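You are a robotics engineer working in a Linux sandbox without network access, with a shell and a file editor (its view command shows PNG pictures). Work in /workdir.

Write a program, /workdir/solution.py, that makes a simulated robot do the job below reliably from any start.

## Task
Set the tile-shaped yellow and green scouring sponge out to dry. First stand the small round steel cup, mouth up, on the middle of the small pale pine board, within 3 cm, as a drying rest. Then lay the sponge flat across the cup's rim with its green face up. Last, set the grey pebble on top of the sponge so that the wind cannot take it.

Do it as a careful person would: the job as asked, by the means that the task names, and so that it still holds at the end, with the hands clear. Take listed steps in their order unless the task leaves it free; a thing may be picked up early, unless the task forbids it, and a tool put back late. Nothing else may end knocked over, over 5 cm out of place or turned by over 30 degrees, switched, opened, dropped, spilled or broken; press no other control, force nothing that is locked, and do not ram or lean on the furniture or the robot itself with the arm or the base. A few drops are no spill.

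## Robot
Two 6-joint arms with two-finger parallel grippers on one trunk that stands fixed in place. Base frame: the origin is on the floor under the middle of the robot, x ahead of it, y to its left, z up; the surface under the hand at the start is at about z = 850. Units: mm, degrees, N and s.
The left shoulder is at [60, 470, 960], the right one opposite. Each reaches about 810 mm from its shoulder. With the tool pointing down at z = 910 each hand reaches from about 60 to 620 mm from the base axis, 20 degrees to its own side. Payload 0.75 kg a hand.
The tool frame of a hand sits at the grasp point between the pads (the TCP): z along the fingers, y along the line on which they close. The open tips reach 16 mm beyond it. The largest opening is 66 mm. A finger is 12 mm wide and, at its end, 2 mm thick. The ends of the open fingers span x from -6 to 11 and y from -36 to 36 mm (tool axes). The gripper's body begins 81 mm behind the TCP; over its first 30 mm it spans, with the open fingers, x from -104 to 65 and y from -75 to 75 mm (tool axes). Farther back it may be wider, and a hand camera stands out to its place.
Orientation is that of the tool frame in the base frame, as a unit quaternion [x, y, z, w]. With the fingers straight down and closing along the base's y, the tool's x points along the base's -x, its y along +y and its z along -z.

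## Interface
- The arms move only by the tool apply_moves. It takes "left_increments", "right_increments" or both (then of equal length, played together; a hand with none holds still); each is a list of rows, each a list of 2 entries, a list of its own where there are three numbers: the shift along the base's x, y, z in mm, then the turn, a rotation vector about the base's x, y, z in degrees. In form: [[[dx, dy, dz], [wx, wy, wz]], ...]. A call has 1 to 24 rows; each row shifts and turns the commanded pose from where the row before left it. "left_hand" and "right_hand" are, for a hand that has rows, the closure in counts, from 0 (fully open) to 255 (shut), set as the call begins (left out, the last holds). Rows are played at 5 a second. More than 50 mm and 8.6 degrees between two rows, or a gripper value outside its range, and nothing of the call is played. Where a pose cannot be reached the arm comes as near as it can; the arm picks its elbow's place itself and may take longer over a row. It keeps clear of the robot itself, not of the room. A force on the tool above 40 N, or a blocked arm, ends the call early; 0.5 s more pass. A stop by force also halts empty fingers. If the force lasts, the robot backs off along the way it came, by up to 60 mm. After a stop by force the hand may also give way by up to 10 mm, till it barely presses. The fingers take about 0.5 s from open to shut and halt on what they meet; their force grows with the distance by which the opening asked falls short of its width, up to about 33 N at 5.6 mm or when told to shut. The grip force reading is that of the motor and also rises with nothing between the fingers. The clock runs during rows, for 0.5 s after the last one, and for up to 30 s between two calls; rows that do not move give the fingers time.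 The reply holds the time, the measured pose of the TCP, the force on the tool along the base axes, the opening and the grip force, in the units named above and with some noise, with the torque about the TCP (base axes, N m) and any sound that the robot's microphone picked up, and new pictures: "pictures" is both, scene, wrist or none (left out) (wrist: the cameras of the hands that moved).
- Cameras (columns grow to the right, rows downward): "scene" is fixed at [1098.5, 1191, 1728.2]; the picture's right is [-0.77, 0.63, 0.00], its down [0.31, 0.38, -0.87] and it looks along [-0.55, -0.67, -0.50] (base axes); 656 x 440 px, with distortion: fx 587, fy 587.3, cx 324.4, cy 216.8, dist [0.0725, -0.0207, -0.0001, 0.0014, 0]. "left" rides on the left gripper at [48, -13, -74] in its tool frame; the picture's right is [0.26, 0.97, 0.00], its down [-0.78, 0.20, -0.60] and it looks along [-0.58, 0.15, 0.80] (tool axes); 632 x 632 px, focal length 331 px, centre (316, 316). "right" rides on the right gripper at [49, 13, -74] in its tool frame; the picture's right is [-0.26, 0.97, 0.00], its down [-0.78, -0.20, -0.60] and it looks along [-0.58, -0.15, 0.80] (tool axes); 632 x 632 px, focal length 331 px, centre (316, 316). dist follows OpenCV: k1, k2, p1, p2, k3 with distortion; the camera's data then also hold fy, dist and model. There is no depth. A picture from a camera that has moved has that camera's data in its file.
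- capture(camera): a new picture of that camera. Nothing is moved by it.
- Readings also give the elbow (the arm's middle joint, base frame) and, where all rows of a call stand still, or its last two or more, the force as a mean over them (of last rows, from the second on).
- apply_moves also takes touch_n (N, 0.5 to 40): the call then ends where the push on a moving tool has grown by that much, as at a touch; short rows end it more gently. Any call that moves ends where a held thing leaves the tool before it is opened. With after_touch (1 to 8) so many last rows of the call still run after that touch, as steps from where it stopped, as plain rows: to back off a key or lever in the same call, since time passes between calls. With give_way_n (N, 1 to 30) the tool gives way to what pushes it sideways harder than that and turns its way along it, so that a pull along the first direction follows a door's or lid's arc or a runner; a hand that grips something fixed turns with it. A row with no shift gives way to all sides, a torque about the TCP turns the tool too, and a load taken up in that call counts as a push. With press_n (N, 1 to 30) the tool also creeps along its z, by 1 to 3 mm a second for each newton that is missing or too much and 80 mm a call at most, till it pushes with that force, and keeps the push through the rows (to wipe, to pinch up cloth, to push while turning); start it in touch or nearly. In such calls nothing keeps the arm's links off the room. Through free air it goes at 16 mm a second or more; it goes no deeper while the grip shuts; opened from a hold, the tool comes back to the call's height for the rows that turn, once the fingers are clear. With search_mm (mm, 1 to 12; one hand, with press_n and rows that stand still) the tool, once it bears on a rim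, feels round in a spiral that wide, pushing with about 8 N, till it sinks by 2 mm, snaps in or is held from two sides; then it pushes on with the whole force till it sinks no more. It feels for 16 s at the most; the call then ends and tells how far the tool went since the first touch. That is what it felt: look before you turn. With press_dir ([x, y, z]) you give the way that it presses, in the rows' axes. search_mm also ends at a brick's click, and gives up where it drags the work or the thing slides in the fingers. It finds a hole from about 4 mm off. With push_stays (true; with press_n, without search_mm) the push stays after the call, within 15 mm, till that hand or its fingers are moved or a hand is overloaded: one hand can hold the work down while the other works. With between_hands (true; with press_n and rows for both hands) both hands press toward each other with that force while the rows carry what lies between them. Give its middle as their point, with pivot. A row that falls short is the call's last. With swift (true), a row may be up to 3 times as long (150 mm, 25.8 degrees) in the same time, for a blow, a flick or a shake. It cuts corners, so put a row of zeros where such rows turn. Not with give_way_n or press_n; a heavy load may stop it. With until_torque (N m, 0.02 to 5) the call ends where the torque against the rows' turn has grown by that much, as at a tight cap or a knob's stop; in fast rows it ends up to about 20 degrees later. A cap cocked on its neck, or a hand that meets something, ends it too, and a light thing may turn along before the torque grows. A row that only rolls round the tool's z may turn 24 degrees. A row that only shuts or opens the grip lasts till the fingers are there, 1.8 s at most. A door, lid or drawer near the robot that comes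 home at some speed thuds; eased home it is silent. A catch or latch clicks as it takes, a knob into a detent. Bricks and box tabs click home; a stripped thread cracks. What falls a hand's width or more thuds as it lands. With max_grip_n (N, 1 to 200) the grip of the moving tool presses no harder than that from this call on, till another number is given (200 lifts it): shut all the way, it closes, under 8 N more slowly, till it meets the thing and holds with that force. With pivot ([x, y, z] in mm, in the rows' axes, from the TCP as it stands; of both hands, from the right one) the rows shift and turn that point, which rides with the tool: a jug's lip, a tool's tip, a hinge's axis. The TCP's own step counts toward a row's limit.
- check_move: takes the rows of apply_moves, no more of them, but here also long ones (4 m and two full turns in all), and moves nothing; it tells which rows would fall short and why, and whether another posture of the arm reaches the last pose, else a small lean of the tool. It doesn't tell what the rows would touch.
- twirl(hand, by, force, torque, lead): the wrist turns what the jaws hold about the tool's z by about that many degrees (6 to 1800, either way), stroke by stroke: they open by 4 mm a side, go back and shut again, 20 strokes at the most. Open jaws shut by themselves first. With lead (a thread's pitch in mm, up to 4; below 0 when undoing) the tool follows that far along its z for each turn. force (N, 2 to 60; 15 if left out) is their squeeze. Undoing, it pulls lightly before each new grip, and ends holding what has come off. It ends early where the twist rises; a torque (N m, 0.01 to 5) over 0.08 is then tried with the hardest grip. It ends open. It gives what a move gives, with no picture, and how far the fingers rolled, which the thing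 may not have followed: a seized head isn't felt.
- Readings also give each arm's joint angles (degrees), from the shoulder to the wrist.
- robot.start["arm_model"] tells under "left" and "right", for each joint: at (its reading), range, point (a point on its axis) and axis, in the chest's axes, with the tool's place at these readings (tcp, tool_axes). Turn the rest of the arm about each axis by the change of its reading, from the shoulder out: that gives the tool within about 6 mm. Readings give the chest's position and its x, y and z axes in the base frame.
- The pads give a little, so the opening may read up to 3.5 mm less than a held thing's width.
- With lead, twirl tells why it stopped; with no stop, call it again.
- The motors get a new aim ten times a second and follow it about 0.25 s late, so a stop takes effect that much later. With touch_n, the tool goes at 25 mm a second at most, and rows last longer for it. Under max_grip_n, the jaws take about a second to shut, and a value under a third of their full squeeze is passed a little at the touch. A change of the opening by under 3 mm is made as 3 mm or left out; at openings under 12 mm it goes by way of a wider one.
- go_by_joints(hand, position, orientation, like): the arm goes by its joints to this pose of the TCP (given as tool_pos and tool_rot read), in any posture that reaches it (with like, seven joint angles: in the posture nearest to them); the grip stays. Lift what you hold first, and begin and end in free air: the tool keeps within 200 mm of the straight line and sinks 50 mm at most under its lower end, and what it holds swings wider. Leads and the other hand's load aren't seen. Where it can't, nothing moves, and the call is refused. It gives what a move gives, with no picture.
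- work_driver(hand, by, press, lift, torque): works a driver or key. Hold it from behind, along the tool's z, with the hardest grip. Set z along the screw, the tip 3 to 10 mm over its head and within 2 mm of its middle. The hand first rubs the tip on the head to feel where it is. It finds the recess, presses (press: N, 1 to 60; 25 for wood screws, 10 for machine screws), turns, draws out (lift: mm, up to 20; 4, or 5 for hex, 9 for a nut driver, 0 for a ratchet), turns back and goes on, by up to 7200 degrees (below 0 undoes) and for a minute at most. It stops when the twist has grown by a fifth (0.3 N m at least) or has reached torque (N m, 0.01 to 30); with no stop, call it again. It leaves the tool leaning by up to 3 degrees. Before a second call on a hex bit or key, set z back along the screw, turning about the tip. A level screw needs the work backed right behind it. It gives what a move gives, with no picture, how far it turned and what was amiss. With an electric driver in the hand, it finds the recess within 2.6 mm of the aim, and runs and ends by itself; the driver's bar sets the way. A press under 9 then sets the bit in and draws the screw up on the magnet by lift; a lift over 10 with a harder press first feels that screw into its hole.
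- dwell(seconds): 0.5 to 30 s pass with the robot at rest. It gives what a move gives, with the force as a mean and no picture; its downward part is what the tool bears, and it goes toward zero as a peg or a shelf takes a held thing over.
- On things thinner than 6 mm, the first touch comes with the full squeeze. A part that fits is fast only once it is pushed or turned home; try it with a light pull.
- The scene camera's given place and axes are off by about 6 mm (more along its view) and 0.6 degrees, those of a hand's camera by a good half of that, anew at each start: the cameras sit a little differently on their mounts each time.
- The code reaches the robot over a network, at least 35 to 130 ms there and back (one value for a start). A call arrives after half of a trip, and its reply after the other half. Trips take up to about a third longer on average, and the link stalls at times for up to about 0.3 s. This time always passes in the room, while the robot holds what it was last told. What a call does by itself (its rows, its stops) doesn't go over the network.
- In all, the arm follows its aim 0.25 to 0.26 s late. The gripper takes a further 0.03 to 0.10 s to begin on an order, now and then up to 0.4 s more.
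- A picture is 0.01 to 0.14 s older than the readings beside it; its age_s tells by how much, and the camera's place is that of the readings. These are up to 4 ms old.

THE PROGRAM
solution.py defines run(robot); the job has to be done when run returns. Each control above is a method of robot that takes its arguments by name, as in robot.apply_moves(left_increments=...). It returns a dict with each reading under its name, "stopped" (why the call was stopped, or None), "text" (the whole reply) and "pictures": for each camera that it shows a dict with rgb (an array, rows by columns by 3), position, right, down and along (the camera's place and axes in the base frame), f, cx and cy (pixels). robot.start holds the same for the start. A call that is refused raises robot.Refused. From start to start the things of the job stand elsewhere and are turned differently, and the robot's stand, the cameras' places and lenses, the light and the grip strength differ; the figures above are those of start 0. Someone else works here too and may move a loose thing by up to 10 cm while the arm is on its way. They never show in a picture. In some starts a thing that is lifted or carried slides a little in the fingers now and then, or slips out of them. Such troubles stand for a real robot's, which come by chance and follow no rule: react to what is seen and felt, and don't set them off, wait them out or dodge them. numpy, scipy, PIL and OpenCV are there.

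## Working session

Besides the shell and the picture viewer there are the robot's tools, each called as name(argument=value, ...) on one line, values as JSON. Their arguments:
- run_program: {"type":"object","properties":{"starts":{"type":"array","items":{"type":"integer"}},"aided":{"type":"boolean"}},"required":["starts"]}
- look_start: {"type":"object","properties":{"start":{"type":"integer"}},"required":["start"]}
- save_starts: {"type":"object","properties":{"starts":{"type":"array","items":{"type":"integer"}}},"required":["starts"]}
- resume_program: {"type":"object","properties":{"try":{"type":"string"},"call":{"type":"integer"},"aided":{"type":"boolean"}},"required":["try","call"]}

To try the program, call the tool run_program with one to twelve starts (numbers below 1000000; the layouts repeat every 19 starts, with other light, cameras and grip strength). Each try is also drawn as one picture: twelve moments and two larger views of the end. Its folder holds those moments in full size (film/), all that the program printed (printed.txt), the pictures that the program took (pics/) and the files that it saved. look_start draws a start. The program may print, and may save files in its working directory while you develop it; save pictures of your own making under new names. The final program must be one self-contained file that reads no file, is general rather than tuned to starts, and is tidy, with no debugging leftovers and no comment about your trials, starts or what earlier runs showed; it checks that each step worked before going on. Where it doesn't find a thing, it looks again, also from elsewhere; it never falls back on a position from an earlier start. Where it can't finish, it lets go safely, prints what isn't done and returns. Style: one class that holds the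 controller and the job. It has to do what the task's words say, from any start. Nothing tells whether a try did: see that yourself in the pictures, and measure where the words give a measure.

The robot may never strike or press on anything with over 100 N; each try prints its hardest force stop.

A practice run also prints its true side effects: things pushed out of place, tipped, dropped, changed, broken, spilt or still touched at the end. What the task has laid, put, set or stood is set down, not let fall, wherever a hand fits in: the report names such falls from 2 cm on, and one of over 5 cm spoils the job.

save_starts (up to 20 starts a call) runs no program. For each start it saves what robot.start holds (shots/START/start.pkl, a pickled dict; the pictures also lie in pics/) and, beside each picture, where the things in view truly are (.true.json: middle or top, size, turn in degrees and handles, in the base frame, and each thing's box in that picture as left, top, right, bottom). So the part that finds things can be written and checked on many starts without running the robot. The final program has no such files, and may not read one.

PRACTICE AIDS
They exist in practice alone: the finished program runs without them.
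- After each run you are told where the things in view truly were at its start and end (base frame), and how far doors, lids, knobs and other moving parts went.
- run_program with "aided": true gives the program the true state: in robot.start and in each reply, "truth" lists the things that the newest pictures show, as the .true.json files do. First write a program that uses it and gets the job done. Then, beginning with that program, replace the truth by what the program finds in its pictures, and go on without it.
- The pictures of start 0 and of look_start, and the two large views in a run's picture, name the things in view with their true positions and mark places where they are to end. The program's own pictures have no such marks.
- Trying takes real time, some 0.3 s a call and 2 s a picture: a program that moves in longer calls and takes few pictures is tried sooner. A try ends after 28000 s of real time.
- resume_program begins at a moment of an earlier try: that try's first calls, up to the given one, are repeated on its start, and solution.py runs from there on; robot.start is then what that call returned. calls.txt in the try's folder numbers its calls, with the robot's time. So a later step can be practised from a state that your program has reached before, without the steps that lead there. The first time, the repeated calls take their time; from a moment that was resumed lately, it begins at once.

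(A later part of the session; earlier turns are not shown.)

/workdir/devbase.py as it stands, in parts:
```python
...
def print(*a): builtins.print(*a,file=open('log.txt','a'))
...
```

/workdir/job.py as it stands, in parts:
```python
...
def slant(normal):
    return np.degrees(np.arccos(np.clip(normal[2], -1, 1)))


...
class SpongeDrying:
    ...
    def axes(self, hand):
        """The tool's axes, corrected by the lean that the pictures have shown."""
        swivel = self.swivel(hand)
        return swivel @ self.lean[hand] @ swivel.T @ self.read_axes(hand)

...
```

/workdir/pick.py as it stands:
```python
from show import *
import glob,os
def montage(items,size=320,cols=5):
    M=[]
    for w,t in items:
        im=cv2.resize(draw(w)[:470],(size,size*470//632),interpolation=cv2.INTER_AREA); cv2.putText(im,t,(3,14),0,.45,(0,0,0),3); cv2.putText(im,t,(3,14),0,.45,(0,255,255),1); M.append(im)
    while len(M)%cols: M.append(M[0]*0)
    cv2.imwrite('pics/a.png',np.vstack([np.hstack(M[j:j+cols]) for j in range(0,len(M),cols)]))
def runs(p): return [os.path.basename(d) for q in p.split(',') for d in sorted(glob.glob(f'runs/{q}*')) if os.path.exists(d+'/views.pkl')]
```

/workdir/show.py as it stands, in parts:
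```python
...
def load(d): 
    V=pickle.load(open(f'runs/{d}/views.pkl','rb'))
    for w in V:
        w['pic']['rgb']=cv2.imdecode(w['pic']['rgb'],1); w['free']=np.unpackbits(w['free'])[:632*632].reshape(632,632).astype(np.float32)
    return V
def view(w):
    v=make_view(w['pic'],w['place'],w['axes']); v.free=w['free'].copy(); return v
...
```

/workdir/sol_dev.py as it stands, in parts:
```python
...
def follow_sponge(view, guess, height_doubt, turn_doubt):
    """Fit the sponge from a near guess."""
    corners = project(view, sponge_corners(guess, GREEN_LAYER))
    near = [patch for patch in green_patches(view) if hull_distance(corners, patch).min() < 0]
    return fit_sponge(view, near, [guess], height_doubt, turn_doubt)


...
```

run_program(starts=[107,110,111,112,113,114,115,116,117,118,119,120], aided=true)

```text
start 107: the program ran to its end; ended at 325 s after 236 calls; force stops 0; side effects: none; picture: runs/021_start107/film.png
truly, at the start (base frame, mm): pastry ring middle [494.0, 161.0, 865.0], turned 138.0 degrees; pine board middle [598.0, -107.0, 857.0], turned -98.0 degrees; scouring sponge middle [595.0, -288.0, 865.0]; cloth weight middle [391.0, 250.0, 867.0], turned -156.0 degrees
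truly, at the end (base frame, mm): pastry ring middle [596.0, -108.0, 880.0], turned 97.0 degrees; pine board middle [598.0, -107.0, 857.0], turned -98.0 degrees; scouring sponge middle [591.0, -108.0, 911.0]; cloth weight middle [589.0, -110.0, 942.0], turned 31.0 degrees
Done: the cup stands on the board, the sponge lies across it and the pebble on top.

start 110: the program ran to its end; ended at 859 s after 584 calls; force stops 0; side effects: none; picture: runs/021_start110/film.png
truly, at the start (base frame, mm): pastry ring middle [579.0, 121.0, 865.0], turned 48.0 degrees; pine board middle [448.0, -82.0, 857.0], turned 85.0 degrees; scouring sponge middle [577.0, -297.0, 865.0]; cloth weight middle [460.0, 176.0, 867.0], turned -84.0 degrees
truly, at the end (base frame, mm): pastry ring middle [440.0, -79.0, 880.0], turned 36.0 degrees; pine board middle [448.0, -82.0, 857.0], turned 85.0 degrees; scouring sponge middle [439.0, -80.0, 911.0]; cloth weight middle [440.0, -82.0, 942.0], turned -39.0 degrees
Mishap: the cup is no longer where it was
Mishap: the sponge is no longer where it was
Mishap: the sponge is no longer where it was
Mishap: the sponge is no longer where it was
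Mishap: the sponge is no longer where it was
Mishap: the sponge is no longer where it was
Mishap: the sponge is no longer where it was
Mishap: the sponge is no longer where it was
Mishap: the pebble slipped out of the fingers
Done: the cup stands on the board, the sponge lies across it and the pebble on top.

start 111: the program ran to its end; ended at 403 s after 278 calls; force stops 1, the hardest at 40 N; side effects: none; picture: runs/021_start111/film.png
truly, at the start (base frame, mm): pastry ring middle [617.0, 218.0, 865.0], turned 111.0 degrees; pine board middle [531.0, -28.0, 857.0], turned 50.0 degrees; scouring sponge middle [491.0, -253.0, 865.0]; cloth weight middle [327.0, 194.0, 867.0], turned -127.0 degrees
truly, at the end (base frame, mm): pastry ring middle [523.0, -29.0, 880.0], turned 88.0 degrees; pine board middle [531.0, -28.0, 857.0], turned 50.0 degrees; scouring sponge middle [521.0, -27.0, 911.0]; cloth weight middle [520.0, -29.0, 942.0], turned -150.0 degrees
Mishap: the pebble slipped out of the fingers
Mishap: the right hand was stopped in row 3 (right hand): the force on the tool passed its limit at 40 N (the readings are from after the stop); the commanded pose is now the measured one
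Mishap: the sponge is no longer where it was
Mishap: the pebble slipped out of the fingers
Done: the cup stands on the board, the sponge lies across it and the pebble on top.

start 112: the program ran to its end; ended at 851 s after 652 calls; force stops 0; side effects: none; picture: runs/021_start112/film.png
truly, at the start (base frame, mm): pastry ring middle [571.0, 215.0, 865.0], turned -27.0 degrees; pine board middle [572.0, -41.0, 857.0], turned 116.0 degrees; scouring sponge middle [505.0, -241.0, 865.0]; cloth weight middle [434.0, 167.0, 867.0], turned -24.0 degrees
truly, at the end (base frame, mm): pastry ring middle [568.0, -31.0, 880.0], turned -22.0 degrees; pine board middle [572.0, -41.0, 857.0], turned 116.0 degrees; scouring sponge middle [504.0, -238.0, 865.0]; cloth weight middle [434.0, 167.0, 867.0], turned -24.0 degrees
Mishap: the cup is no longer where it was
Mishap: the cup is no longer where it was
Mishap: the cup is no longer where it was
Mishap: the cup is no longer where it was
Mishap: the cup is no longer where it was
Mishap: the cup is no longer where it was
Mishap: the cup is no longer where it was
Mishap: the cup is no longer where it was
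Mishap: the cup is no longer where it was
Mishap: the cup is no longer where it was
Mishap: the cup is no longer where it was
Not done: the sponge does not lie across the cup; the pebble does not lie on the sponge

start 113: the program ran to its end; ended at 221 s after 151 calls; force stops 0; side effects: none; picture: runs/021_start113/film.png
truly, at the start (base frame, mm): pastry ring middle [655.0, 116.0, 865.0], turned 104.0 degrees; pine board middle [476.0, -87.0, 857.0], turned -67.0 degrees; scouring sponge middle [345.0, -328.0, 865.0]; cloth weight middle [327.0, 179.0, 867.0], turned 16.0 degrees
truly, at the end (base frame, mm): pastry ring middle [460.0, -90.0, 880.0], turned 103.0 degrees; pine board middle [476.0, -87.0, 857.0], turned -67.0 degrees; scouring sponge middle [461.0, -91.0, 911.0]; cloth weight middle [462.0, -94.0, 942.0], turned -51.0 degrees
Mishap: the cup is no longer where it was
Done: the cup stands on the board, the sponge lies across it and the pebble on top.

start 114: the program ran to its end; ended at 193 s after 140 calls; force stops 0; side effects: none; picture: runs/021_start114/film.png
truly, at the start (base frame, mm): pastry ring middle [557.0, 279.0, 865.0], turned -51.0 degrees; pine board middle [541.0, 7.0, 857.0], turned -96.0 degrees; scouring sponge middle [528.0, -211.0, 865.0]; cloth weight middle [379.0, 233.0, 867.0], turned 81.0 degrees
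truly, at the end (base frame, mm): pastry ring middle [531.0, 1.0, 880.0], turned -82.0 degrees; pine board middle [541.0, 7.0, 857.0], turned -96.0 degrees; scouring sponge middle [530.0, 0.0, 911.0]; cloth weight middle [529.0, 2.0, 942.0], turned 131.0 degrees
Done: the cup stands on the board, the sponge lies across it and the pebble on top.

start 115: the program ran to its end; ended at 224 s after 157 calls; force stops 0; side effects: none; picture: runs/021_start115/film.png
truly, at the start (base frame, mm): pastry ring middle [677.0, 215.0, 865.0], turned -144.0 degrees; pine board middle [553.0, -38.0, 857.0], turned 96.0 degrees; scouring sponge middle [408.0, -333.0, 865.0]; cloth weight middle [490.0, 232.0, 867.0], turned -108.0 degrees
truly, at the end (base frame, mm): pastry ring middle [551.0, -37.0, 880.0], turned -170.0 degrees; pine board middle [553.0, -38.0, 857.0], turned 96.0 degrees; scouring sponge middle [550.0, -37.0, 911.0]; cloth weight middle [550.0, -35.0, 942.0], turned -49.0 degrees
Done: the cup stands on the board, the sponge lies across it and the pebble on top.

start 116: the program ran to its end; ended at 708 s after 533 calls; force stops 1, the hardest at 48 N; side effects: none; picture: runs/021_start116/film.png
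truly, at the start (base frame, mm): pastry ring middle [597.0, 109.0, 865.0], turned -150.0 degrees; pine board middle [448.0, -117.0, 857.0], turned -81.0 degrees; scouring sponge middle [340.0, -303.0, 865.0]; cloth weight middle [415.0, 239.0, 867.0], turned 23.0 degrees
truly, at the end (base frame, mm): pastry ring middle [437.0, -117.0, 880.0], turned -171.0 degrees; pine board middle [448.0, -117.0, 857.0], turned -81.0 degrees; scouring sponge middle [436.0, -116.0, 911.0]; cloth weight middle [440.0, -119.0, 942.0], turned -63.0 degrees
Mishap: the cup is no longer where it was
Mishap: the cup is no longer where it was
Mishap: the cup is no longer where it was
Mishap: the cup is no longer where it was
While clearing up: the right hand was stopped in row 1 (right hand): the force on the tool passed its limit at 48 N (the readings are from after the stop); the commanded pose is now the measured one
Mishap: the cup is no longer where it was
Mishap: the cup is no longer where it was
Mishap: the cup is no longer where it was
Done: the cup stands on the board, the sponge lies across it and the pebble on top.

start 117: the program ran to its end; ended at 262 s after 186 calls; force stops 0; side effects: none; picture: runs/021_start117/film.png
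truly, at the start (base frame, mm): pastry ring middle [487.0, 180.0, 865.0], turned -21.0 degrees; pine board middle [478.0, -82.0, 857.0], turned 25.0 degrees; scouring sponge middle [509.0, -337.0, 865.0]; cloth weight middle [381.0, 165.0, 867.0], turned 31.0 degrees
truly, at the end (base frame, mm): pastry ring middle [482.0, -76.0, 880.0], turned 5.0 degrees; pine board middle [478.0, -82.0, 857.0], turned 25.0 degrees; scouring sponge middle [482.0, -76.0, 911.0]; cloth weight middle [480.0, -78.0, 942.0], turned -62.0 degrees
Mishap: the cup slipped out of the fingers
Done: the cup stands on the board, the sponge lies across it and the pebble on top.

start 118: the program ran to its end; ended at 277 s after 180 calls; force stops 0; side effects: none; picture: runs/021_start118/film.png
truly, at the start (base frame, mm): pastry ring middle [554.0, 212.0, 865.0], turned 36.0 degrees; pine board middle [465.0, -19.0, 857.0], turned -122.0 degrees; scouring sponge middle [549.0, -333.0, 865.0]; cloth weight middle [439.0, 213.0, 867.0], turned -158.0 degrees
truly, at the end (base frame, mm): pastry ring middle [454.0, -25.0, 880.0], turned 8.0 degrees; pine board middle [465.0, -19.0, 857.0], turned -122.0 degrees; scouring sponge middle [456.0, -24.0, 911.0]; cloth weight middle [456.0, -23.0, 942.0], turned 117.0 degrees
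Mishap: the cup is no longer where it was
Mishap: the pebble slipped out of the fingers
Done: the cup stands on the board, the sponge lies across it and the pebble on top.

start 119: the program ran to its end; ended at 219 s after 152 calls; force stops 0; side effects: none; picture: runs/021_start119/film.png
truly, at the start (base frame, mm): pastry ring middle [580.0, 144.0, 865.0], turned -35.0 degrees; pine board middle [396.0, -77.0, 857.0], turned -161.0 degrees; scouring sponge middle [377.0, -293.0, 865.0]; cloth weight middle [481.0, 155.0, 867.0], turned 143.0 degrees
truly, at the end (base frame, mm): pastry ring middle [395.0, -73.0, 880.0], turned -78.0 degrees; pine board middle [396.0, -77.0, 857.0], turned -161.0 degrees; scouring sponge middle [394.0, -75.0, 911.0]; cloth weight middle [395.0, -74.0, 942.0], turned 103.0 degrees
Done: the cup stands on the board, the sponge lies across it and the pebble on top.

start 120: the program ran to its end; ended at 213 s after 147 calls; force stops 0; side effects: none; picture: runs/021_start120/film.png
truly, at the start (base frame, mm): pastry ring middle [625.0, 296.0, 865.0], turned -107.0 degrees; pine board middle [578.0, 30.0, 857.0], turned 175.0 degrees; scouring sponge middle [360.0, -153.0, 865.0]; cloth weight middle [400.0, 221.0, 867.0], turned 27.0 degrees
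truly, at the end (base frame, mm): pastry ring middle [589.0, 24.0, 880.0], turned -100.0 degrees; pine board middle [578.0, 30.0, 857.0], turned 175.0 degrees; scouring sponge middle [585.0, 24.0, 911.0]; cloth weight middle [588.0, 23.0, 942.0], turned -63.0 degrees
Done: the cup stands on the board, the sponge lies across it and the pebble on top.
```

```bash
cd /workdir && python3 - <<'E'
from pick import *
it=[]
for r,mx in (('021_start110',3),('021_start112',3),('021_start116',3),('021_start111',1)):
    V=load(r); k=0
    for i,w in enumerate(V):
        if w['held'] and w['fits'] and not any(f for _,_,f,_ in w['fits']) and k<mx:
            k+=1; g=w['fits'][0][3]; w['fits']=[('g',w['fits'][0][1],g,g)]; it.append((w,f"{r[9:]} #{w['n']} z{w['tcp'][2]:.0f} {w['hand']}"))
montage(it,390,4)
E
```

```text
(no output)
```

View /workdir/pics/a.png

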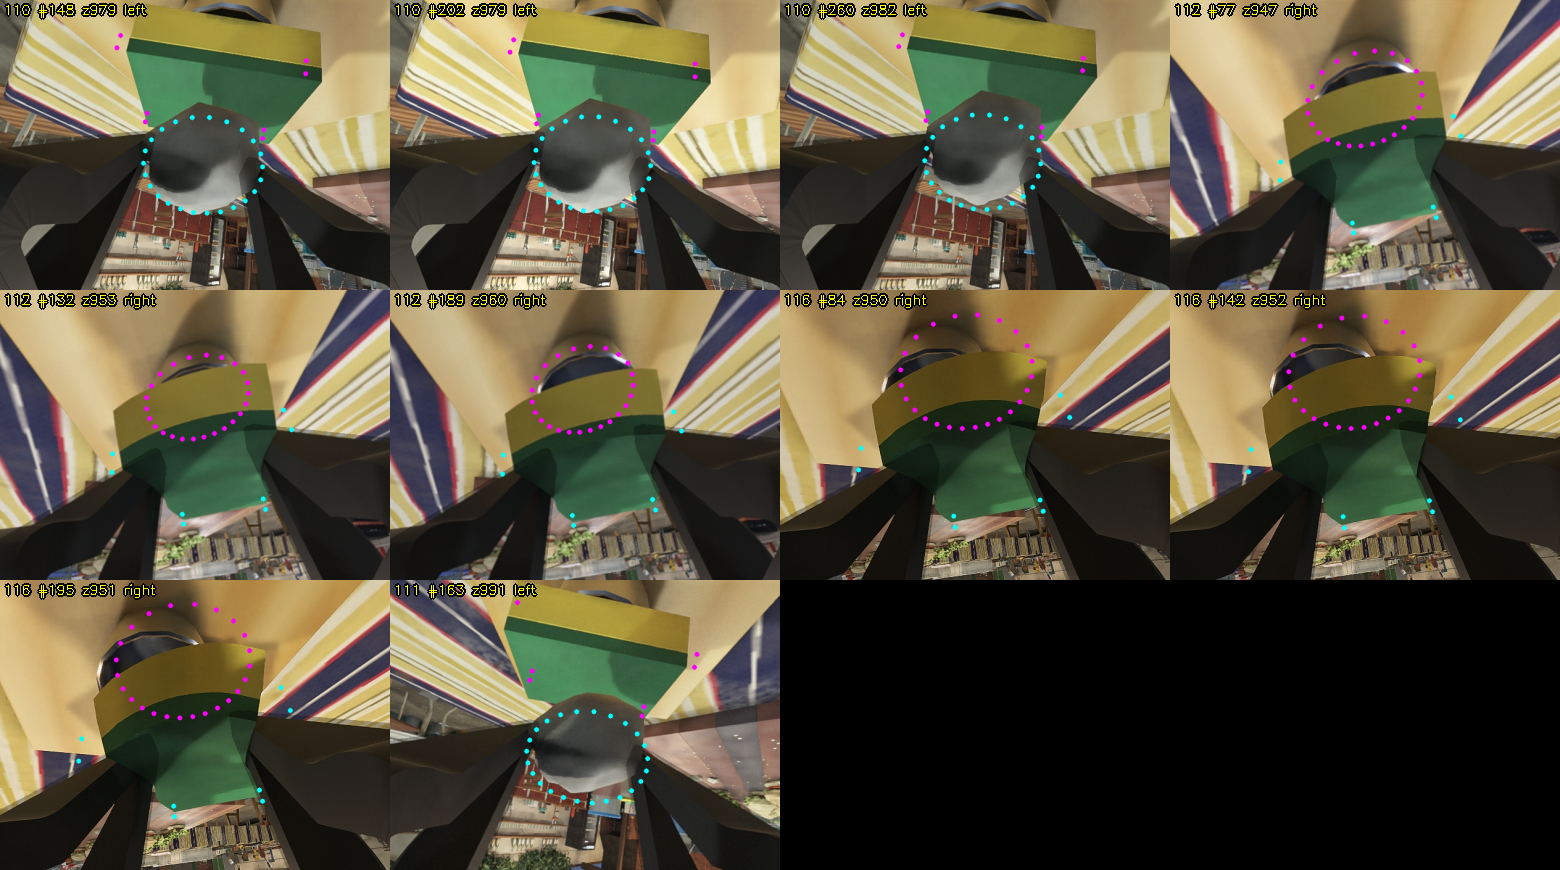

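```bash
cd /workdir && cat > h1.py <<'E'
from pick import *
np.set_printoptions(suppress=True,precision=1,linewidth=200)
it=[]
for r in runs('009,010,015,016,021'):
    wh={'left':[],'right':[]}; o=[]
    for w in load(r):
        if w['held'] and w['held'][0]=='pebble' and w['fits']:
            v=view(w); g=SimpleNamespace(**w['fits'][0][3]); f=follow_sponge(v,g,15,10)
            o.append(f"{f.score:.2f}/{np.linalg.norm(f.place-g.place):.0f}/{slant(f.axes[:,2]):.0f}"+('' if w['fits'][0][2] else '!'))
            if not w['fits'][0][2] and len(o)<3: w['fits']=[('g','sponge',f.__dict__,g)]; it.append((w,f"{r} #{w['n']} {f.score:.2f}"))
    print(r[:3],r[9:],*o,end=' | ')
montage(it,390,4)
E
python3 h1.py
```

```text
Traceback (most recent call last):
  File "/workdir/h1.py", line 9, in <module>
    o.append(f"{f.score:.2f}/{np.linalg.norm(f.place-g.place):.0f}/{slant(f.axes[:,2]):.0f}"+('' if w['fits'][0][2] else '!'))
                                                                    ^^^^^
NameError: name 'slant' is not defined
```

View /workdir/pics/a.png

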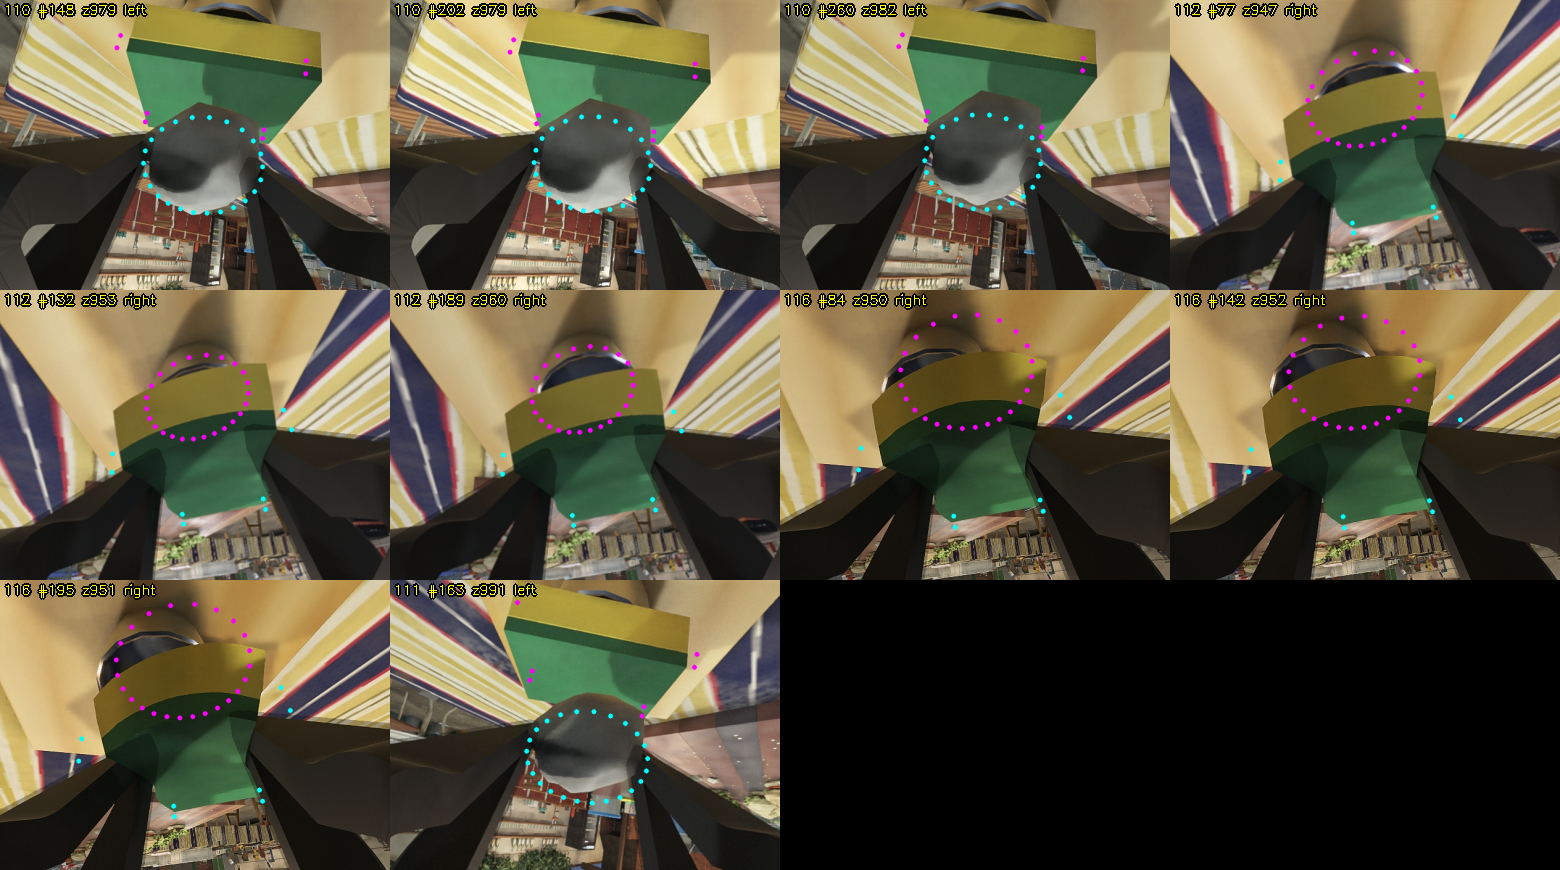

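```bash
cd /workdir && sed -i 's/^it=\[\]/from solution import slant\nit=[]/' h1.py && python3 h1.py
```

```text
009 0 0.97/9/3 | 009 1 1.00/6/3 | 009 14 1.00/6/1 | 009 16 1.00/5/2 | 009 17 0.99/6/1 | 009 3 1.00/15/2 1.00/1/0 | 009 4 1.00/9/0 | 009 7 1.00/9/2 | 010 10 | 010 11 | 010 13 1.00/11/2 | 010 15 0.83/10/1 | 010 18 | 010 21 1.00/4/2 | 010 28 | 010 31 | 010 5 1.00/15/1 1.00/0/0 | 010 6 1.00/3/0 | 010 8 1.00/11/1 1.00/1/0 | 015 10 0.73/10/1 | 015 11 0.51/9/0 | 015 18 0.82/10/2 | 015 28 0.50/11/3 0.41/1/0 | 015 31 0.69/6/2 | 016 100 0.62/14/13 0.73/8/25 | 016 101 0.78/6/3 | 016 102 0.58/9/3 | 016 103 0.81/11/1 0.73/0/0 | 016 104 0.46/14/3 0.47/1/1 | 016 105 0.65/8/1 | 016 106 0.64/10/17 0.71/1/0 | 016 107 | 016 108 0.66/9/0 | 016 109 0.58/5/1 | 016 110 | 016 111 | 021 107 0.46/5/2 | 021 110 0.50/8/2! 0.44/7/2! 0.36/7/2! 0.43/8/2! 0.41/8/2! 0.35/8/2! 0.49/7/2! 0.60/8/2 | 021 111 0.63/7/2! 0.84/7/2 | 021 112 | 021 113 0.86/8/1 | 021 114 0.88/7/1 | 021 115 0.76/6/2 | 021 116 1.00/5/1 | 021 117 1.00/12/0 1.00/1/0 | 021 118 0.56/8/13 | 021 119 0.69/16/1 1.00/1/0 | 021 120 1.00/5/1 | 
```

```bash
cd /workdir && wc -l vis.py job.py devtail.py && cat vis.py
```

```text
  432 vis.py
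  735 job.py
   73 devtail.py
 1240 total
"""Stand the steel cup on the pine board, lay the sponge across it and weigh it down with the pebble.

Lengths are in mm and angles in degrees, in the base frame unless a name says otherwise.
"""
from functools import cache
from itertools import product
from types import SimpleNamespace

import cv2
import numpy as np
from scipy.ndimage import gaussian_filter1d, maximum_filter, minimum_filter1d
from scipy.optimize import least_squares
from scipy.spatial.transform import Rotation

UP = np.array([0.0, 0.0, 1.0])
TABLE_Z = 850.0
WORK_AREA = ((240.0, 800.0), (-520.0, 460.0))

BOARD = np.array([260.0, 190.0, 15.0])
SPONGE = np.array([90.0, 60.0, 30.0])
GREEN_LAYER = 7.7
RIM_RADIUS = 35.0
PEBBLE_AXES = np.array([29.5, 24.5, 17.8])

# The usual least and greatest redness and yellowness of the cloth's white stripes.
USUAL_WHITE = ((0.0, 0.04), (0.05, 0.14))

# A thing's place is the middle of the cup's rim, of the sponge's green face, or of the pebble.
PLACE_HEIGHT = {"cup": 31.0, "sponge": 30.0, "pebble": 17.5}


# ---------------------------------------------------------------- geometry

def unit(vectors):
    return vectors / (np.linalg.norm(vectors, axis=-1, keepdims=True) + 1e-9)


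def turn(rotvec):
    return Rotation.from_rotvec(rotvec, degrees=True).as_matrix()


def rotvec_of(matrix):
    return Rotation.from_matrix(matrix).as_rotvec(degrees=True)


def way(heading):
    return np.array([np.cos(np.radians(heading)), np.sin(np.radians(heading)), 0.0])


def heading_of(vector):
    return np.degrees(np.arctan2(vector[1], vector[0]))


def apart(a, b):
    """Distance in plan."""
    return np.linalg.norm((a - b)[..., :2], axis=-1)


def grid(xs, ys, zs):
    return np.stack(np.meshgrid(xs, ys, zs, indexing="ij"), -1).astype(float)


def solve(misfit, start, doubts, tolerance):
    """Least squares that discounts misfits beyond the tolerance, and keeps each change near zero by its doubt."""
    def residuals(change):
        off = misfit(change)
        return np.r_[np.sign(off) * tolerance * np.sqrt(np.log1p((off / tolerance) ** 2)), change / doubts]
    return least_squares(residuals, start, max_nfev=25)


def thing(place, axes=np.eye(3), score=0.0):
    """A thing's pose: its place, and as columns its long, short and upward axes."""
    return SimpleNamespace(place=np.array(place, float), axes=axes, score=score)


# ---------------------------------------------------------------- pictures

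def make_view(picture, place=None, axes=None):
    """A picture with its camera and its colours as brightness, redness and yellowness."""
    red, green, blue = np.log(cv2.GaussianBlur(picture["rgb"].astype(np.float32), (0, 0), 0.7) + 12).transpose(2, 0, 1)
    return SimpleNamespace(
        colour=np.dstack([(red + green + blue) / 3, red - green, green - blue]),
        free=np.ones(red.shape, np.float32),
        place=np.array(picture["position"], float) if place is None else place,
        axes=np.array([picture["right"], picture["down"], picture["along"]], float) if axes is None else axes,
        focal=np.array([picture["f"], picture.get("fy", picture["f"])], float),
        centre=np.array([picture["cx"], picture["cy"]], float),
        dist=np.array(picture.get("dist", np.zeros(5)), float))


def project(view, points):
    local = (points - view.place) @ view.axes.T
    x, y = np.moveaxis(local[..., :2] / np.maximum(local[..., 2:], 1.0), -1, 0)
    if np.any(view.dist):
        k1, k2, p1, p2, k3 = view.dist
        r2 = np.minimum(x * x + y * y, 1.5)
        radial = 1 + r2 * (k1 + r2 * (k2 + r2 * k3))
        x, y = (x * radial + 2 * p1 * x * y + p2 * (r2 + 2 * x * x),
                y * radial + 2 * p2 * x * y + p1 * (r2 + 2 * y * y))
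    return np.stack([x, y], -1) * view.focal + view.centre


def sample(image, pixels):
    """The image's values between its pixels; zero outside."""
    count, channels = pixels.size // 2, image.shape[2:]
    block = np.resize(np.clip(pixels, -9, 9999).astype(np.float32), (count // 1024 + 1, 1024, 2))
    values = cv2.remap(image, block, None, cv2.INTER_LINEAR)
    return values.reshape(-1, *channels)[:count].reshape(*pixels.shape[:-1], *channels)


def pixels_per_mm(view, place):
    return view.focal[0] / max((place - view.place) @ view.axes[2], 40.0)


def loop_normals(loop):
    """Unit normals of closed curves, pointing outward."""
    along = np.roll(loop, -1, -2) - np.roll(loop, 1, -2)
    normals = unit(np.stack([along[..., 1], -along[..., 0]], -1))
    outward = (normals * (loop - loop.mean(-2, keepdims=True))).sum((-1, -2), keepdims=True)
    return normals * np.sign(outward)


def table_white(view):
    """The hue of the cloth's white stripes, or None if too little of the table is in view."""
    pixels = project(view, grid(np.arange(*WORK_AREA[0], 3), np.arange(*WORK_AREA[1], 3), [TABLE_Z]).reshape(-1, 3))
    colours = sample(view.colour, pixels)[sample(view.free, pixels) > 0.99]
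    blue = colours @ [1, -1 / 3, -2 / 3]
    return np.median(colours[blue > np.percentile(blue, 93), 1:], 0) if len(blue) > 3000 else None


def balance(view, whites):
    """Add the view's white to those that its camera has shown, and take out what colour cast they reveal."""
    white = table_white(view)
    if white is not None and len(whites) < 5:
        whites.append(white)
    if whites:
        white = np.median(whites, 0)
        view.colour[..., 1:] -= white - np.clip(white, *USUAL_WHITE)


def edge_directions(colour, blur):
    """Cosine and sine of twice the gradient's angle, times a strength that levels off at one."""
    smooth = cv2.GaussianBlur(colour * np.float32([0.6, 1.5, 1.2]), (0, 0), blur)
    dy, dx = (g * blur for g in np.gradient(smooth, axis=(0, 1)))
    energy = (dx * dx + dy * dy).sum(2) + 0.035 ** 2
    return (dx * dx - dy * dy).sum(2) / energy, 2 * (dx * dy).sum(2) / energy


def hide(view, points, margin):
    """Mark the part of the picture that a convex body covers."""
    hull = cv2.convexHull(np.clip(project(view, points), -3000, 3000).astype(np.int32))
    cv2.fillConvexPoly(view.free, hull, 0.0)
    cv2.polylines(view.free, [hull], True, 0.0, 2 * margin)


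# ---------------------------------------------------------------- the board

def find_board(view):
    """Match the board's edges, and its plain wood amid the cloth's stripes, in a plan view of the work area."""
    cell = 2.5
    (near, far), sides = WORK_AREA
    cells = grid(np.arange(near - 40, far, cell), np.arange(*sides, cell), [TABLE_Z + BOARD[2]])[:, :, 0]
    colour = sample(view.colour, project(view, cells))
    cos2, sin2 = edge_directions(colour, 1.0)
    bright, redness, yellowness = colour.transpose(2, 0, 1)
    wood = ((yellowness > 0.12) & (bright > 4.2) & (redness > -0.08)) * (1 - np.maximum(cos2, 0))
    to_eye = view.place - cells.mean((0, 1))
    foot_shift = to_eye * BOARD[2] / to_eye[2]
    span = np.arange(-76, 77) * cell
    offsets = grid(span, span, [0])[:, :, 0]

    def match(image, kernel):
        return cv2.filter2D(image.astype(np.float32), -1, kernel.astype(np.float32), borderType=cv2.BORDER_CONSTANT)

    def border(points):
        """Distance outside the outline, and the outline itself: positive at the ends, negative along the sides."""
        beyond = (np.abs(points) - BOARD / 2)[..., :2]
        return beyond.max(-1), np.exp(-0.5 * (beyond.max(-1) / 3) ** 2) * np.sign(beyond[..., 0] - beyond[..., 1])

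    best = thing(np.zeros(3), score=0.5)
    for yaw in np.arange(0, 180, 1.5):
        axes = turn(UP * yaw)
        (off_top, top), (off_foot, foot) = border(offsets @ axes), border((offsets - foot_shift) @ axes)
        lines = top + 0.6 * foot * (off_top > 2)
        within, around = np.abs(off_top + 25) < 20, np.abs(np.minimum(off_top, off_foot) - 18) < 12
        across_ends = sin2 * np.sin(np.radians(2 * yaw)) - cos2 * np.cos(np.radians(2 * yaw))
        scores = match(across_ends, lines / np.abs(lines).sum()) + match(wood, within / within.sum() / 2 - around / around.sum() / 4)
        if scores.max() > best.score:
            best = thing(cells[np.unravel_index(scores.argmax(), scores.shape)], axes, scores.max())
    return best if best.place.any() else None


# ---------------------------------------------------------------- the cup and the pebble

def outline(kind, places, axes, eye, count):
    """Points on the cup's rim, or on the pebble's outline as seen from the eye."""
    angles = np.linspace(0, 2 * np.pi, count, endpoint=False)[:, None]
    places = places[..., None, :]
    if kind == "cup":
        return places + RIM_RADIUS * (np.cos(angles) * axes[:, 0] + np.sin(angles) * axes[:, 1])
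    shape = axes * PEBBLE_AXES
    to_eye = (eye - places) @ np.linalg.inv(shape).T
    near = 1 / np.maximum((to_eye ** 2).sum(-1, keepdims=True), 1.5)
    across = unit(np.cross(to_eye, [0.01, 0.0, 1.0]))
    circle = np.cos(angles) * across + np.sin(angles) * np.cross(unit(to_eye), across)
    return places + (to_eye * near + circle * np.sqrt(1 - near)) @ shape.T


def edge_field(view, blur):
    """The edge directions where the picture is free, and the mask of that."""
    return np.dstack([*edge_directions(view.colour, blur), np.ones_like(view.free)]).astype(np.float32) * view.free[..., None]


def round_scores(view, field, kind, places, axes):
    """How much each place looks like the thing: an edge all round, bare steel or stone within, colour without."""
    loop = project(view, outline(kind, places, axes, view.place, 32))
    nx, ny = np.moveaxis(loop_normals(loop), -1, 0)
    cos2, sin2, free = np.moveaxis(sample(field, loop), -1, 0)
    edge = (cos2 * (nx * nx - ny * ny) + sin2 * 2 * nx * ny).sum(-1) / np.maximum(free.sum(-1), 22)

    def rings(*scales):
        middle = loop.mean(-2, keepdims=True)
        pixels = np.concatenate([middle + scale * (loop[..., ::2, :] - middle) for scale in scales], -2)
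        return sample(view.colour, pixels), sample(view.free, pixels) > 0.99

    def share(mask, seen):
        return (mask & seen).sum(-1) / np.maximum(seen.sum(-1), 0.5 * seen.shape[-1])

    (within, seen), (without, seen_without) = rings(0.4, 0.75), rings(1.3)
    bright, redness, yellowness = np.moveaxis(within, -1, 0)
    typical = np.median(within, -2, keepdims=True)
    coloured = share(np.abs(without - typical)[..., 1:].max(-1) > 0.12, seen_without)
    grey = (np.abs(redness - 0.02) < 0.16) & (yellowness < 0.2)
    if kind == "cup":
        bare = share(grey & (yellowness > -0.35), seen) * np.minimum(1, 0.3 + 2 * share(bright < 4.6, seen))
    else:
        even = (np.abs(within - typical) < [0.55, 0.07, 0.08]).all(-1)
        bare = share(grey & even & (yellowness > -0.08), seen) ** 2 * np.clip((typical[..., 0, 0] - 4.1) / 0.6, 0, 1)
    return edge * bare * np.minimum(1, 0.3 + 2 * coloured)


def round_candidates(view, kind, places):
    """Separate matches for the cup or the pebble on a grid of places, the best first."""
    field = edge_field(view, max(0.6, 2.0 * pixels_per_mm(view, places.reshape(-1, 3).mean(0))))
    turns = [turn(UP * yaw) for yaw in (range(0, 180, 20) if kind == "pebble" else [0])]
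    scores = np.array([round_scores(view, field, kind, row, turns[0]) for row in places])
    peaks = np.argwhere((scores == maximum_filter(scores, 11)) & (scores > 0.08))
    steps = np.arange(-6, 6.1, 1.5)
    found = []
    for peak in sorted(map(tuple, peaks), key=lambda peak: -scores[peak])[:12]:
        near = places[peak] + grid(steps, steps, [0]).reshape(-1, 3)
        close = np.array([round_scores(view, field, kind, near, axes) for axes in turns])
        which_turn, which_place = np.unravel_index(close.argmax(), close.shape)
        found.append(thing(near[which_place], turns[which_turn], close.max()))
    return sorted(found, key=lambda each: -each.score)


def edge_points(view, loop, reach, blur, weights, inner=None):
    """The clearest colour edge across each point of a closed curve, and whether there is one.

    With an inner colour, edges count less once the way from within has left that colour.
    """
    normals = loop_normals(loop)
    step = max(0.25, blur / 3)
    offsets = np.arange(-reach - 3 * blur, reach + 3 * blur, step)
    pixels = loop[:, None] + normals[:, None] * offsets[:, None]
    colours = sample(view.colour, pixels) * weights
    change = gaussian_filter1d(colours, blur / step, axis=1, order=1, mode="nearest")
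    strength = np.linalg.norm(change, axis=2) * blur / step
    clear = minimum_filter1d(sample(view.free, pixels), int(4 * blur / step) | 1, axis=1) > 0.99
    strength *= clear * np.exp(-0.5 * (offsets / reach) ** 2) * (np.abs(offsets) <= reach)
    if inner is not None:
        strayed = np.maximum.accumulate(np.linalg.norm(colours - inner * weights, axis=2), axis=1)
        strength /= 1 + (np.roll(strayed, int((2 * blur + 1) / step), axis=1) / 0.3) ** 4
    best, each = strength.argmax(1), np.arange(len(loop))
    return pixels[each, best], normals, (strength[each, best] > 0.012) & clear[:, len(offsets) // 2]


def fit_round(view, kind, guess, height_doubt, turn_doubt):
    """Fit the cup's rim or the pebble's outline from a near guess; the score is the share that fits."""
    scale = pixels_per_mm(view, guess.place)
    is_cup = kind == "cup"
    weights = np.float32([0.6 if is_cup else 0.3, 1.5, 1.5])
    doubts = np.array([40, 40, height_doubt, *([turn_doubt, turn_doubt, 1] if is_cup else [2, 2, 6 * turn_doubt])])

    def loop_at(change):
        return project(view, outline(kind, guess.place + change[:3], turn(change[3:]) @ guess.axes, view.place, 72))

    def misfit(change):
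        return ((loop_at(change) - points) * normals).sum(1)[good] / max(scale, 0.6)

    change = np.zeros(6)
    for reach in (6, 5, 4, 3, 2.5) if is_cup else (7, 6, 5, 5):
        loop = loop_at(change)
        inner = None if is_cup else np.median(sample(view.colour, (loop + loop.mean(0)) / 2), 0)
        points, normals, good = edge_points(view, loop, max(1.5, reach * scale), max(0.6, 0.6 * scale), weights, inner)
        change = solve(misfit, change, doubts / (2 if is_cup else 4), reach / 3).x
    score = (np.abs(misfit(change)) < (1.3 if is_cup else 2.5)).sum() / len(good)
    return thing(guess.place + change[:3], turn(change[3:]) @ guess.axes, score)


def cloth_within(view, kind, found):
    """The share of the outline's inside that has the colours of the cloth or of wood."""
    loop = outline(kind, found.place, found.axes, view.place, 32)
    pixels = project(view, loop.mean(0) + (loop - loop.mean(0)) * np.linspace(0.3, 0.9, 5)[:, None, None])
    _, redness, yellowness = sample(view.colour, pixels)[sample(view.free, pixels) > 0.99].T
    return ((redness > 0.25) | (yellowness > 0.3) | (yellowness < -0.4)).sum() / max(len(redness), 1)


# ---------------------------------------------------------------- the sponge

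def sponge_corners(sponge, depth):
    """The corners of the sponge's upper part, down to that depth."""
    corners = np.array(list(product([-0.5, 0.5], [-0.5, 0.5], [0, -1]))) * [*SPONGE[:2], depth]
    return sponge.place + corners @ sponge.axes.T


def hull_distance(corners, pixels):
    """How far each pixel lies outside the hull of the corners."""
    hull = corners[cv2.convexHull(corners.astype(np.float32), returnPoints=False)[:, 0]]
    return ((pixels[:, None] - hull) * side_normals(hull)).sum(2).max(1)


def side_normals(hull):
    sides = np.roll(hull, -1, 0) - hull
    return unit(np.c_[sides[:, 1], -sides[:, 0]])


def on_plane(view, pixel, height):
    """The point at that height that a pixel shows, or None above the horizon."""
    ideal = cv2.undistortPoints(((pixel - view.centre) / view.focal).reshape(1, 1, 2), np.eye(3), view.dist)
    ray = np.r_[ideal.ravel(), 1] @ view.axes
    return view.place + ray * (height - view.place[2]) / ray[2] if ray[2] < -0.05 else None


def green_mask(view):
    _, redness, yellowness = view.colour.transpose(2, 0, 1)
    green = ((redness < -0.2) & (yellowness > 0.02) & (view.free > 0)).astype(np.uint8)
    return cv2.morphologyEx(green, cv2.MORPH_OPEN, np.ones((3, 3)))


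def green_patches(view):
    patches = cv2.findContours(green_mask(view), cv2.RETR_EXTERNAL, cv2.CHAIN_APPROX_NONE)[0]
    return [patch[:, 0].astype(np.float32) for patch in patches if len(patch) > 30]


def sponge_candidates(view, height, height_doubt, turn_doubt):
    """Poses of the sponge that explain the picture's green patches, the best first."""
    found = []
    for patch in green_patches(view):
        place = on_plane(view, patch.mean(0), height)
        if place is None or not in_work_area(place):
            continue
        corners = project(view, sponge_corners(thing(place), GREEN_LAYER)).astype(np.float32)
        if 0.25 < cv2.contourArea(patch) / cv2.contourArea(cv2.convexHull(corners)) < 3:
            guesses = [thing(place, turn(UP * yaw)) for yaw in range(0, 180, 30)]
            found.append(fit_sponge(view, [patch], guesses, height_doubt, turn_doubt))
    return sorted(found, key=lambda each: -each.score)


def follow_sponge(view, guess, height_doubt, turn_doubt):
    """Fit the sponge from a near guess."""
    corners = project(view, sponge_corners(guess, GREEN_LAYER))
    near = [patch for patch in green_patches(view) if hull_distance(corners, patch).min() < 0]
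    return fit_sponge(view, near, [guess], height_doubt, turn_doubt)


def fit_sponge(view, patches, guesses, height_doubt, turn_doubt):
    """Fit the green layer's silhouette to the patches' borders; the score is the share that fits."""
    scale = pixels_per_mm(view, guesses[0].place)
    points = np.zeros((0, 2))
    for patch in patches:
        loop = gaussian_filter1d(patch, min(2.0, scale), axis=0, mode="wrap")[::max(1, len(patch) // 120)]
        edge, _, good = edge_points(view, loop, 2.5, 0.7, np.float32([0.5, 1.5, 0.5]))
        points = np.vstack([points, edge[good]])
    if len(points) < 20:
        return thing(guesses[0].place)
    doubts = np.array([60, 60, height_doubt, turn_doubt, turn_doubt, 200])

    def changed(guess, change):
        return thing(guess.place + change[:3], turn(change[3:]) @ guess.axes)

    def misfit_for(guess):
        return lambda change: hull_distance(project(view, sponge_corners(changed(guess, change), GREEN_LAYER)), points) / scale

    rough, guess = min(((solve(misfit_for(guess), np.zeros(6), doubts / 3, 3), guess) for guess in guesses),
                       key=lambda each: each[0].cost)
    misfit = misfit_for(guess)
    change = solve(misfit, solve(misfit, rough.x, doubts, 1).x, doubts, 0.4).x
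    found = changed(guess, change)
    inside = project(view, found.place + grid(np.linspace(-0.4, 0.4, 9), np.linspace(-0.4, 0.4, 7), [0]) * SPONGE @ found.axes.T)
    filled = sample(green_mask(view), inside).sum() / max(sample(view.free, inside).sum(), 10)
    found.score = (np.abs(misfit(change)) < 0.8 + 1.5 / scale).mean() * min(1, filled)
    return found


def in_work_area(place):
    return all(low < value < high for value, (low, high) in zip(place, WORK_AREA))


# ---------------------------------------------------------------- the fingers in a hand's picture

def finger_points(opening, side):
    """Corners of a finger in the tool frame: three at the tip, then those farther back."""
    corners = np.array([[7.9, 0, 16], [-1.7, 0, 16], [7.9, 3, 16], [-25.5, 6.5, -50], [15.3, 17.8, -20],
                        [21, 28, -45], [-25, 50, -55], [22, 0, -58]])
    return (corners + [0, opening / 2 - 0.14, 0]) * [1, side, 1]


def mount_shift(view, opening):
    """How far a hand's camera truly sits from its given place, from the edges of the open fingers.

    The view is in the tool frame.
    """
    points, tangents = [], []
    for side, (first, last, count) in product((-1, 1), ((0, 1, 6), (1, 3, 16), (4, 2, 12))):
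        a, b = finger_points(opening, side)[[first, last]]
        points += list(a + (b - a) * np.linspace(0.12, 0.9, count)[:, None])
        tangents += [unit(b - a) * side] * count
    points, bright = np.array(points), np.ascontiguousarray(view.colour[..., 0])
    along = unit(project(view, points + tangents) - project(view, points))
    outward = np.c_[-along[:, 1], along[:, 0]]
    shift = np.zeros(3)
    for step, reach, limit in ((1.0, 3.0, 0.4), (0.2, 1.0, 0.8)):
        span = np.arange(-12, 13) * step
        shifts = shift + grid(span, span, span).reshape(-1, 3)
        pixels = project(view, points - shifts[:, None])
        linear = np.exp(bright - 4.5) if step < 1 else bright
        contrast = sample(linear, pixels + reach * outward) - sample(linear, pixels - reach * outward)
        scores = (np.clip(contrast, -0.3, limit) if step == 1 else np.sign(contrast) * np.abs(contrast) ** limit).mean(1)
        shift = shifts[scores.argmax()]
    return shift
```

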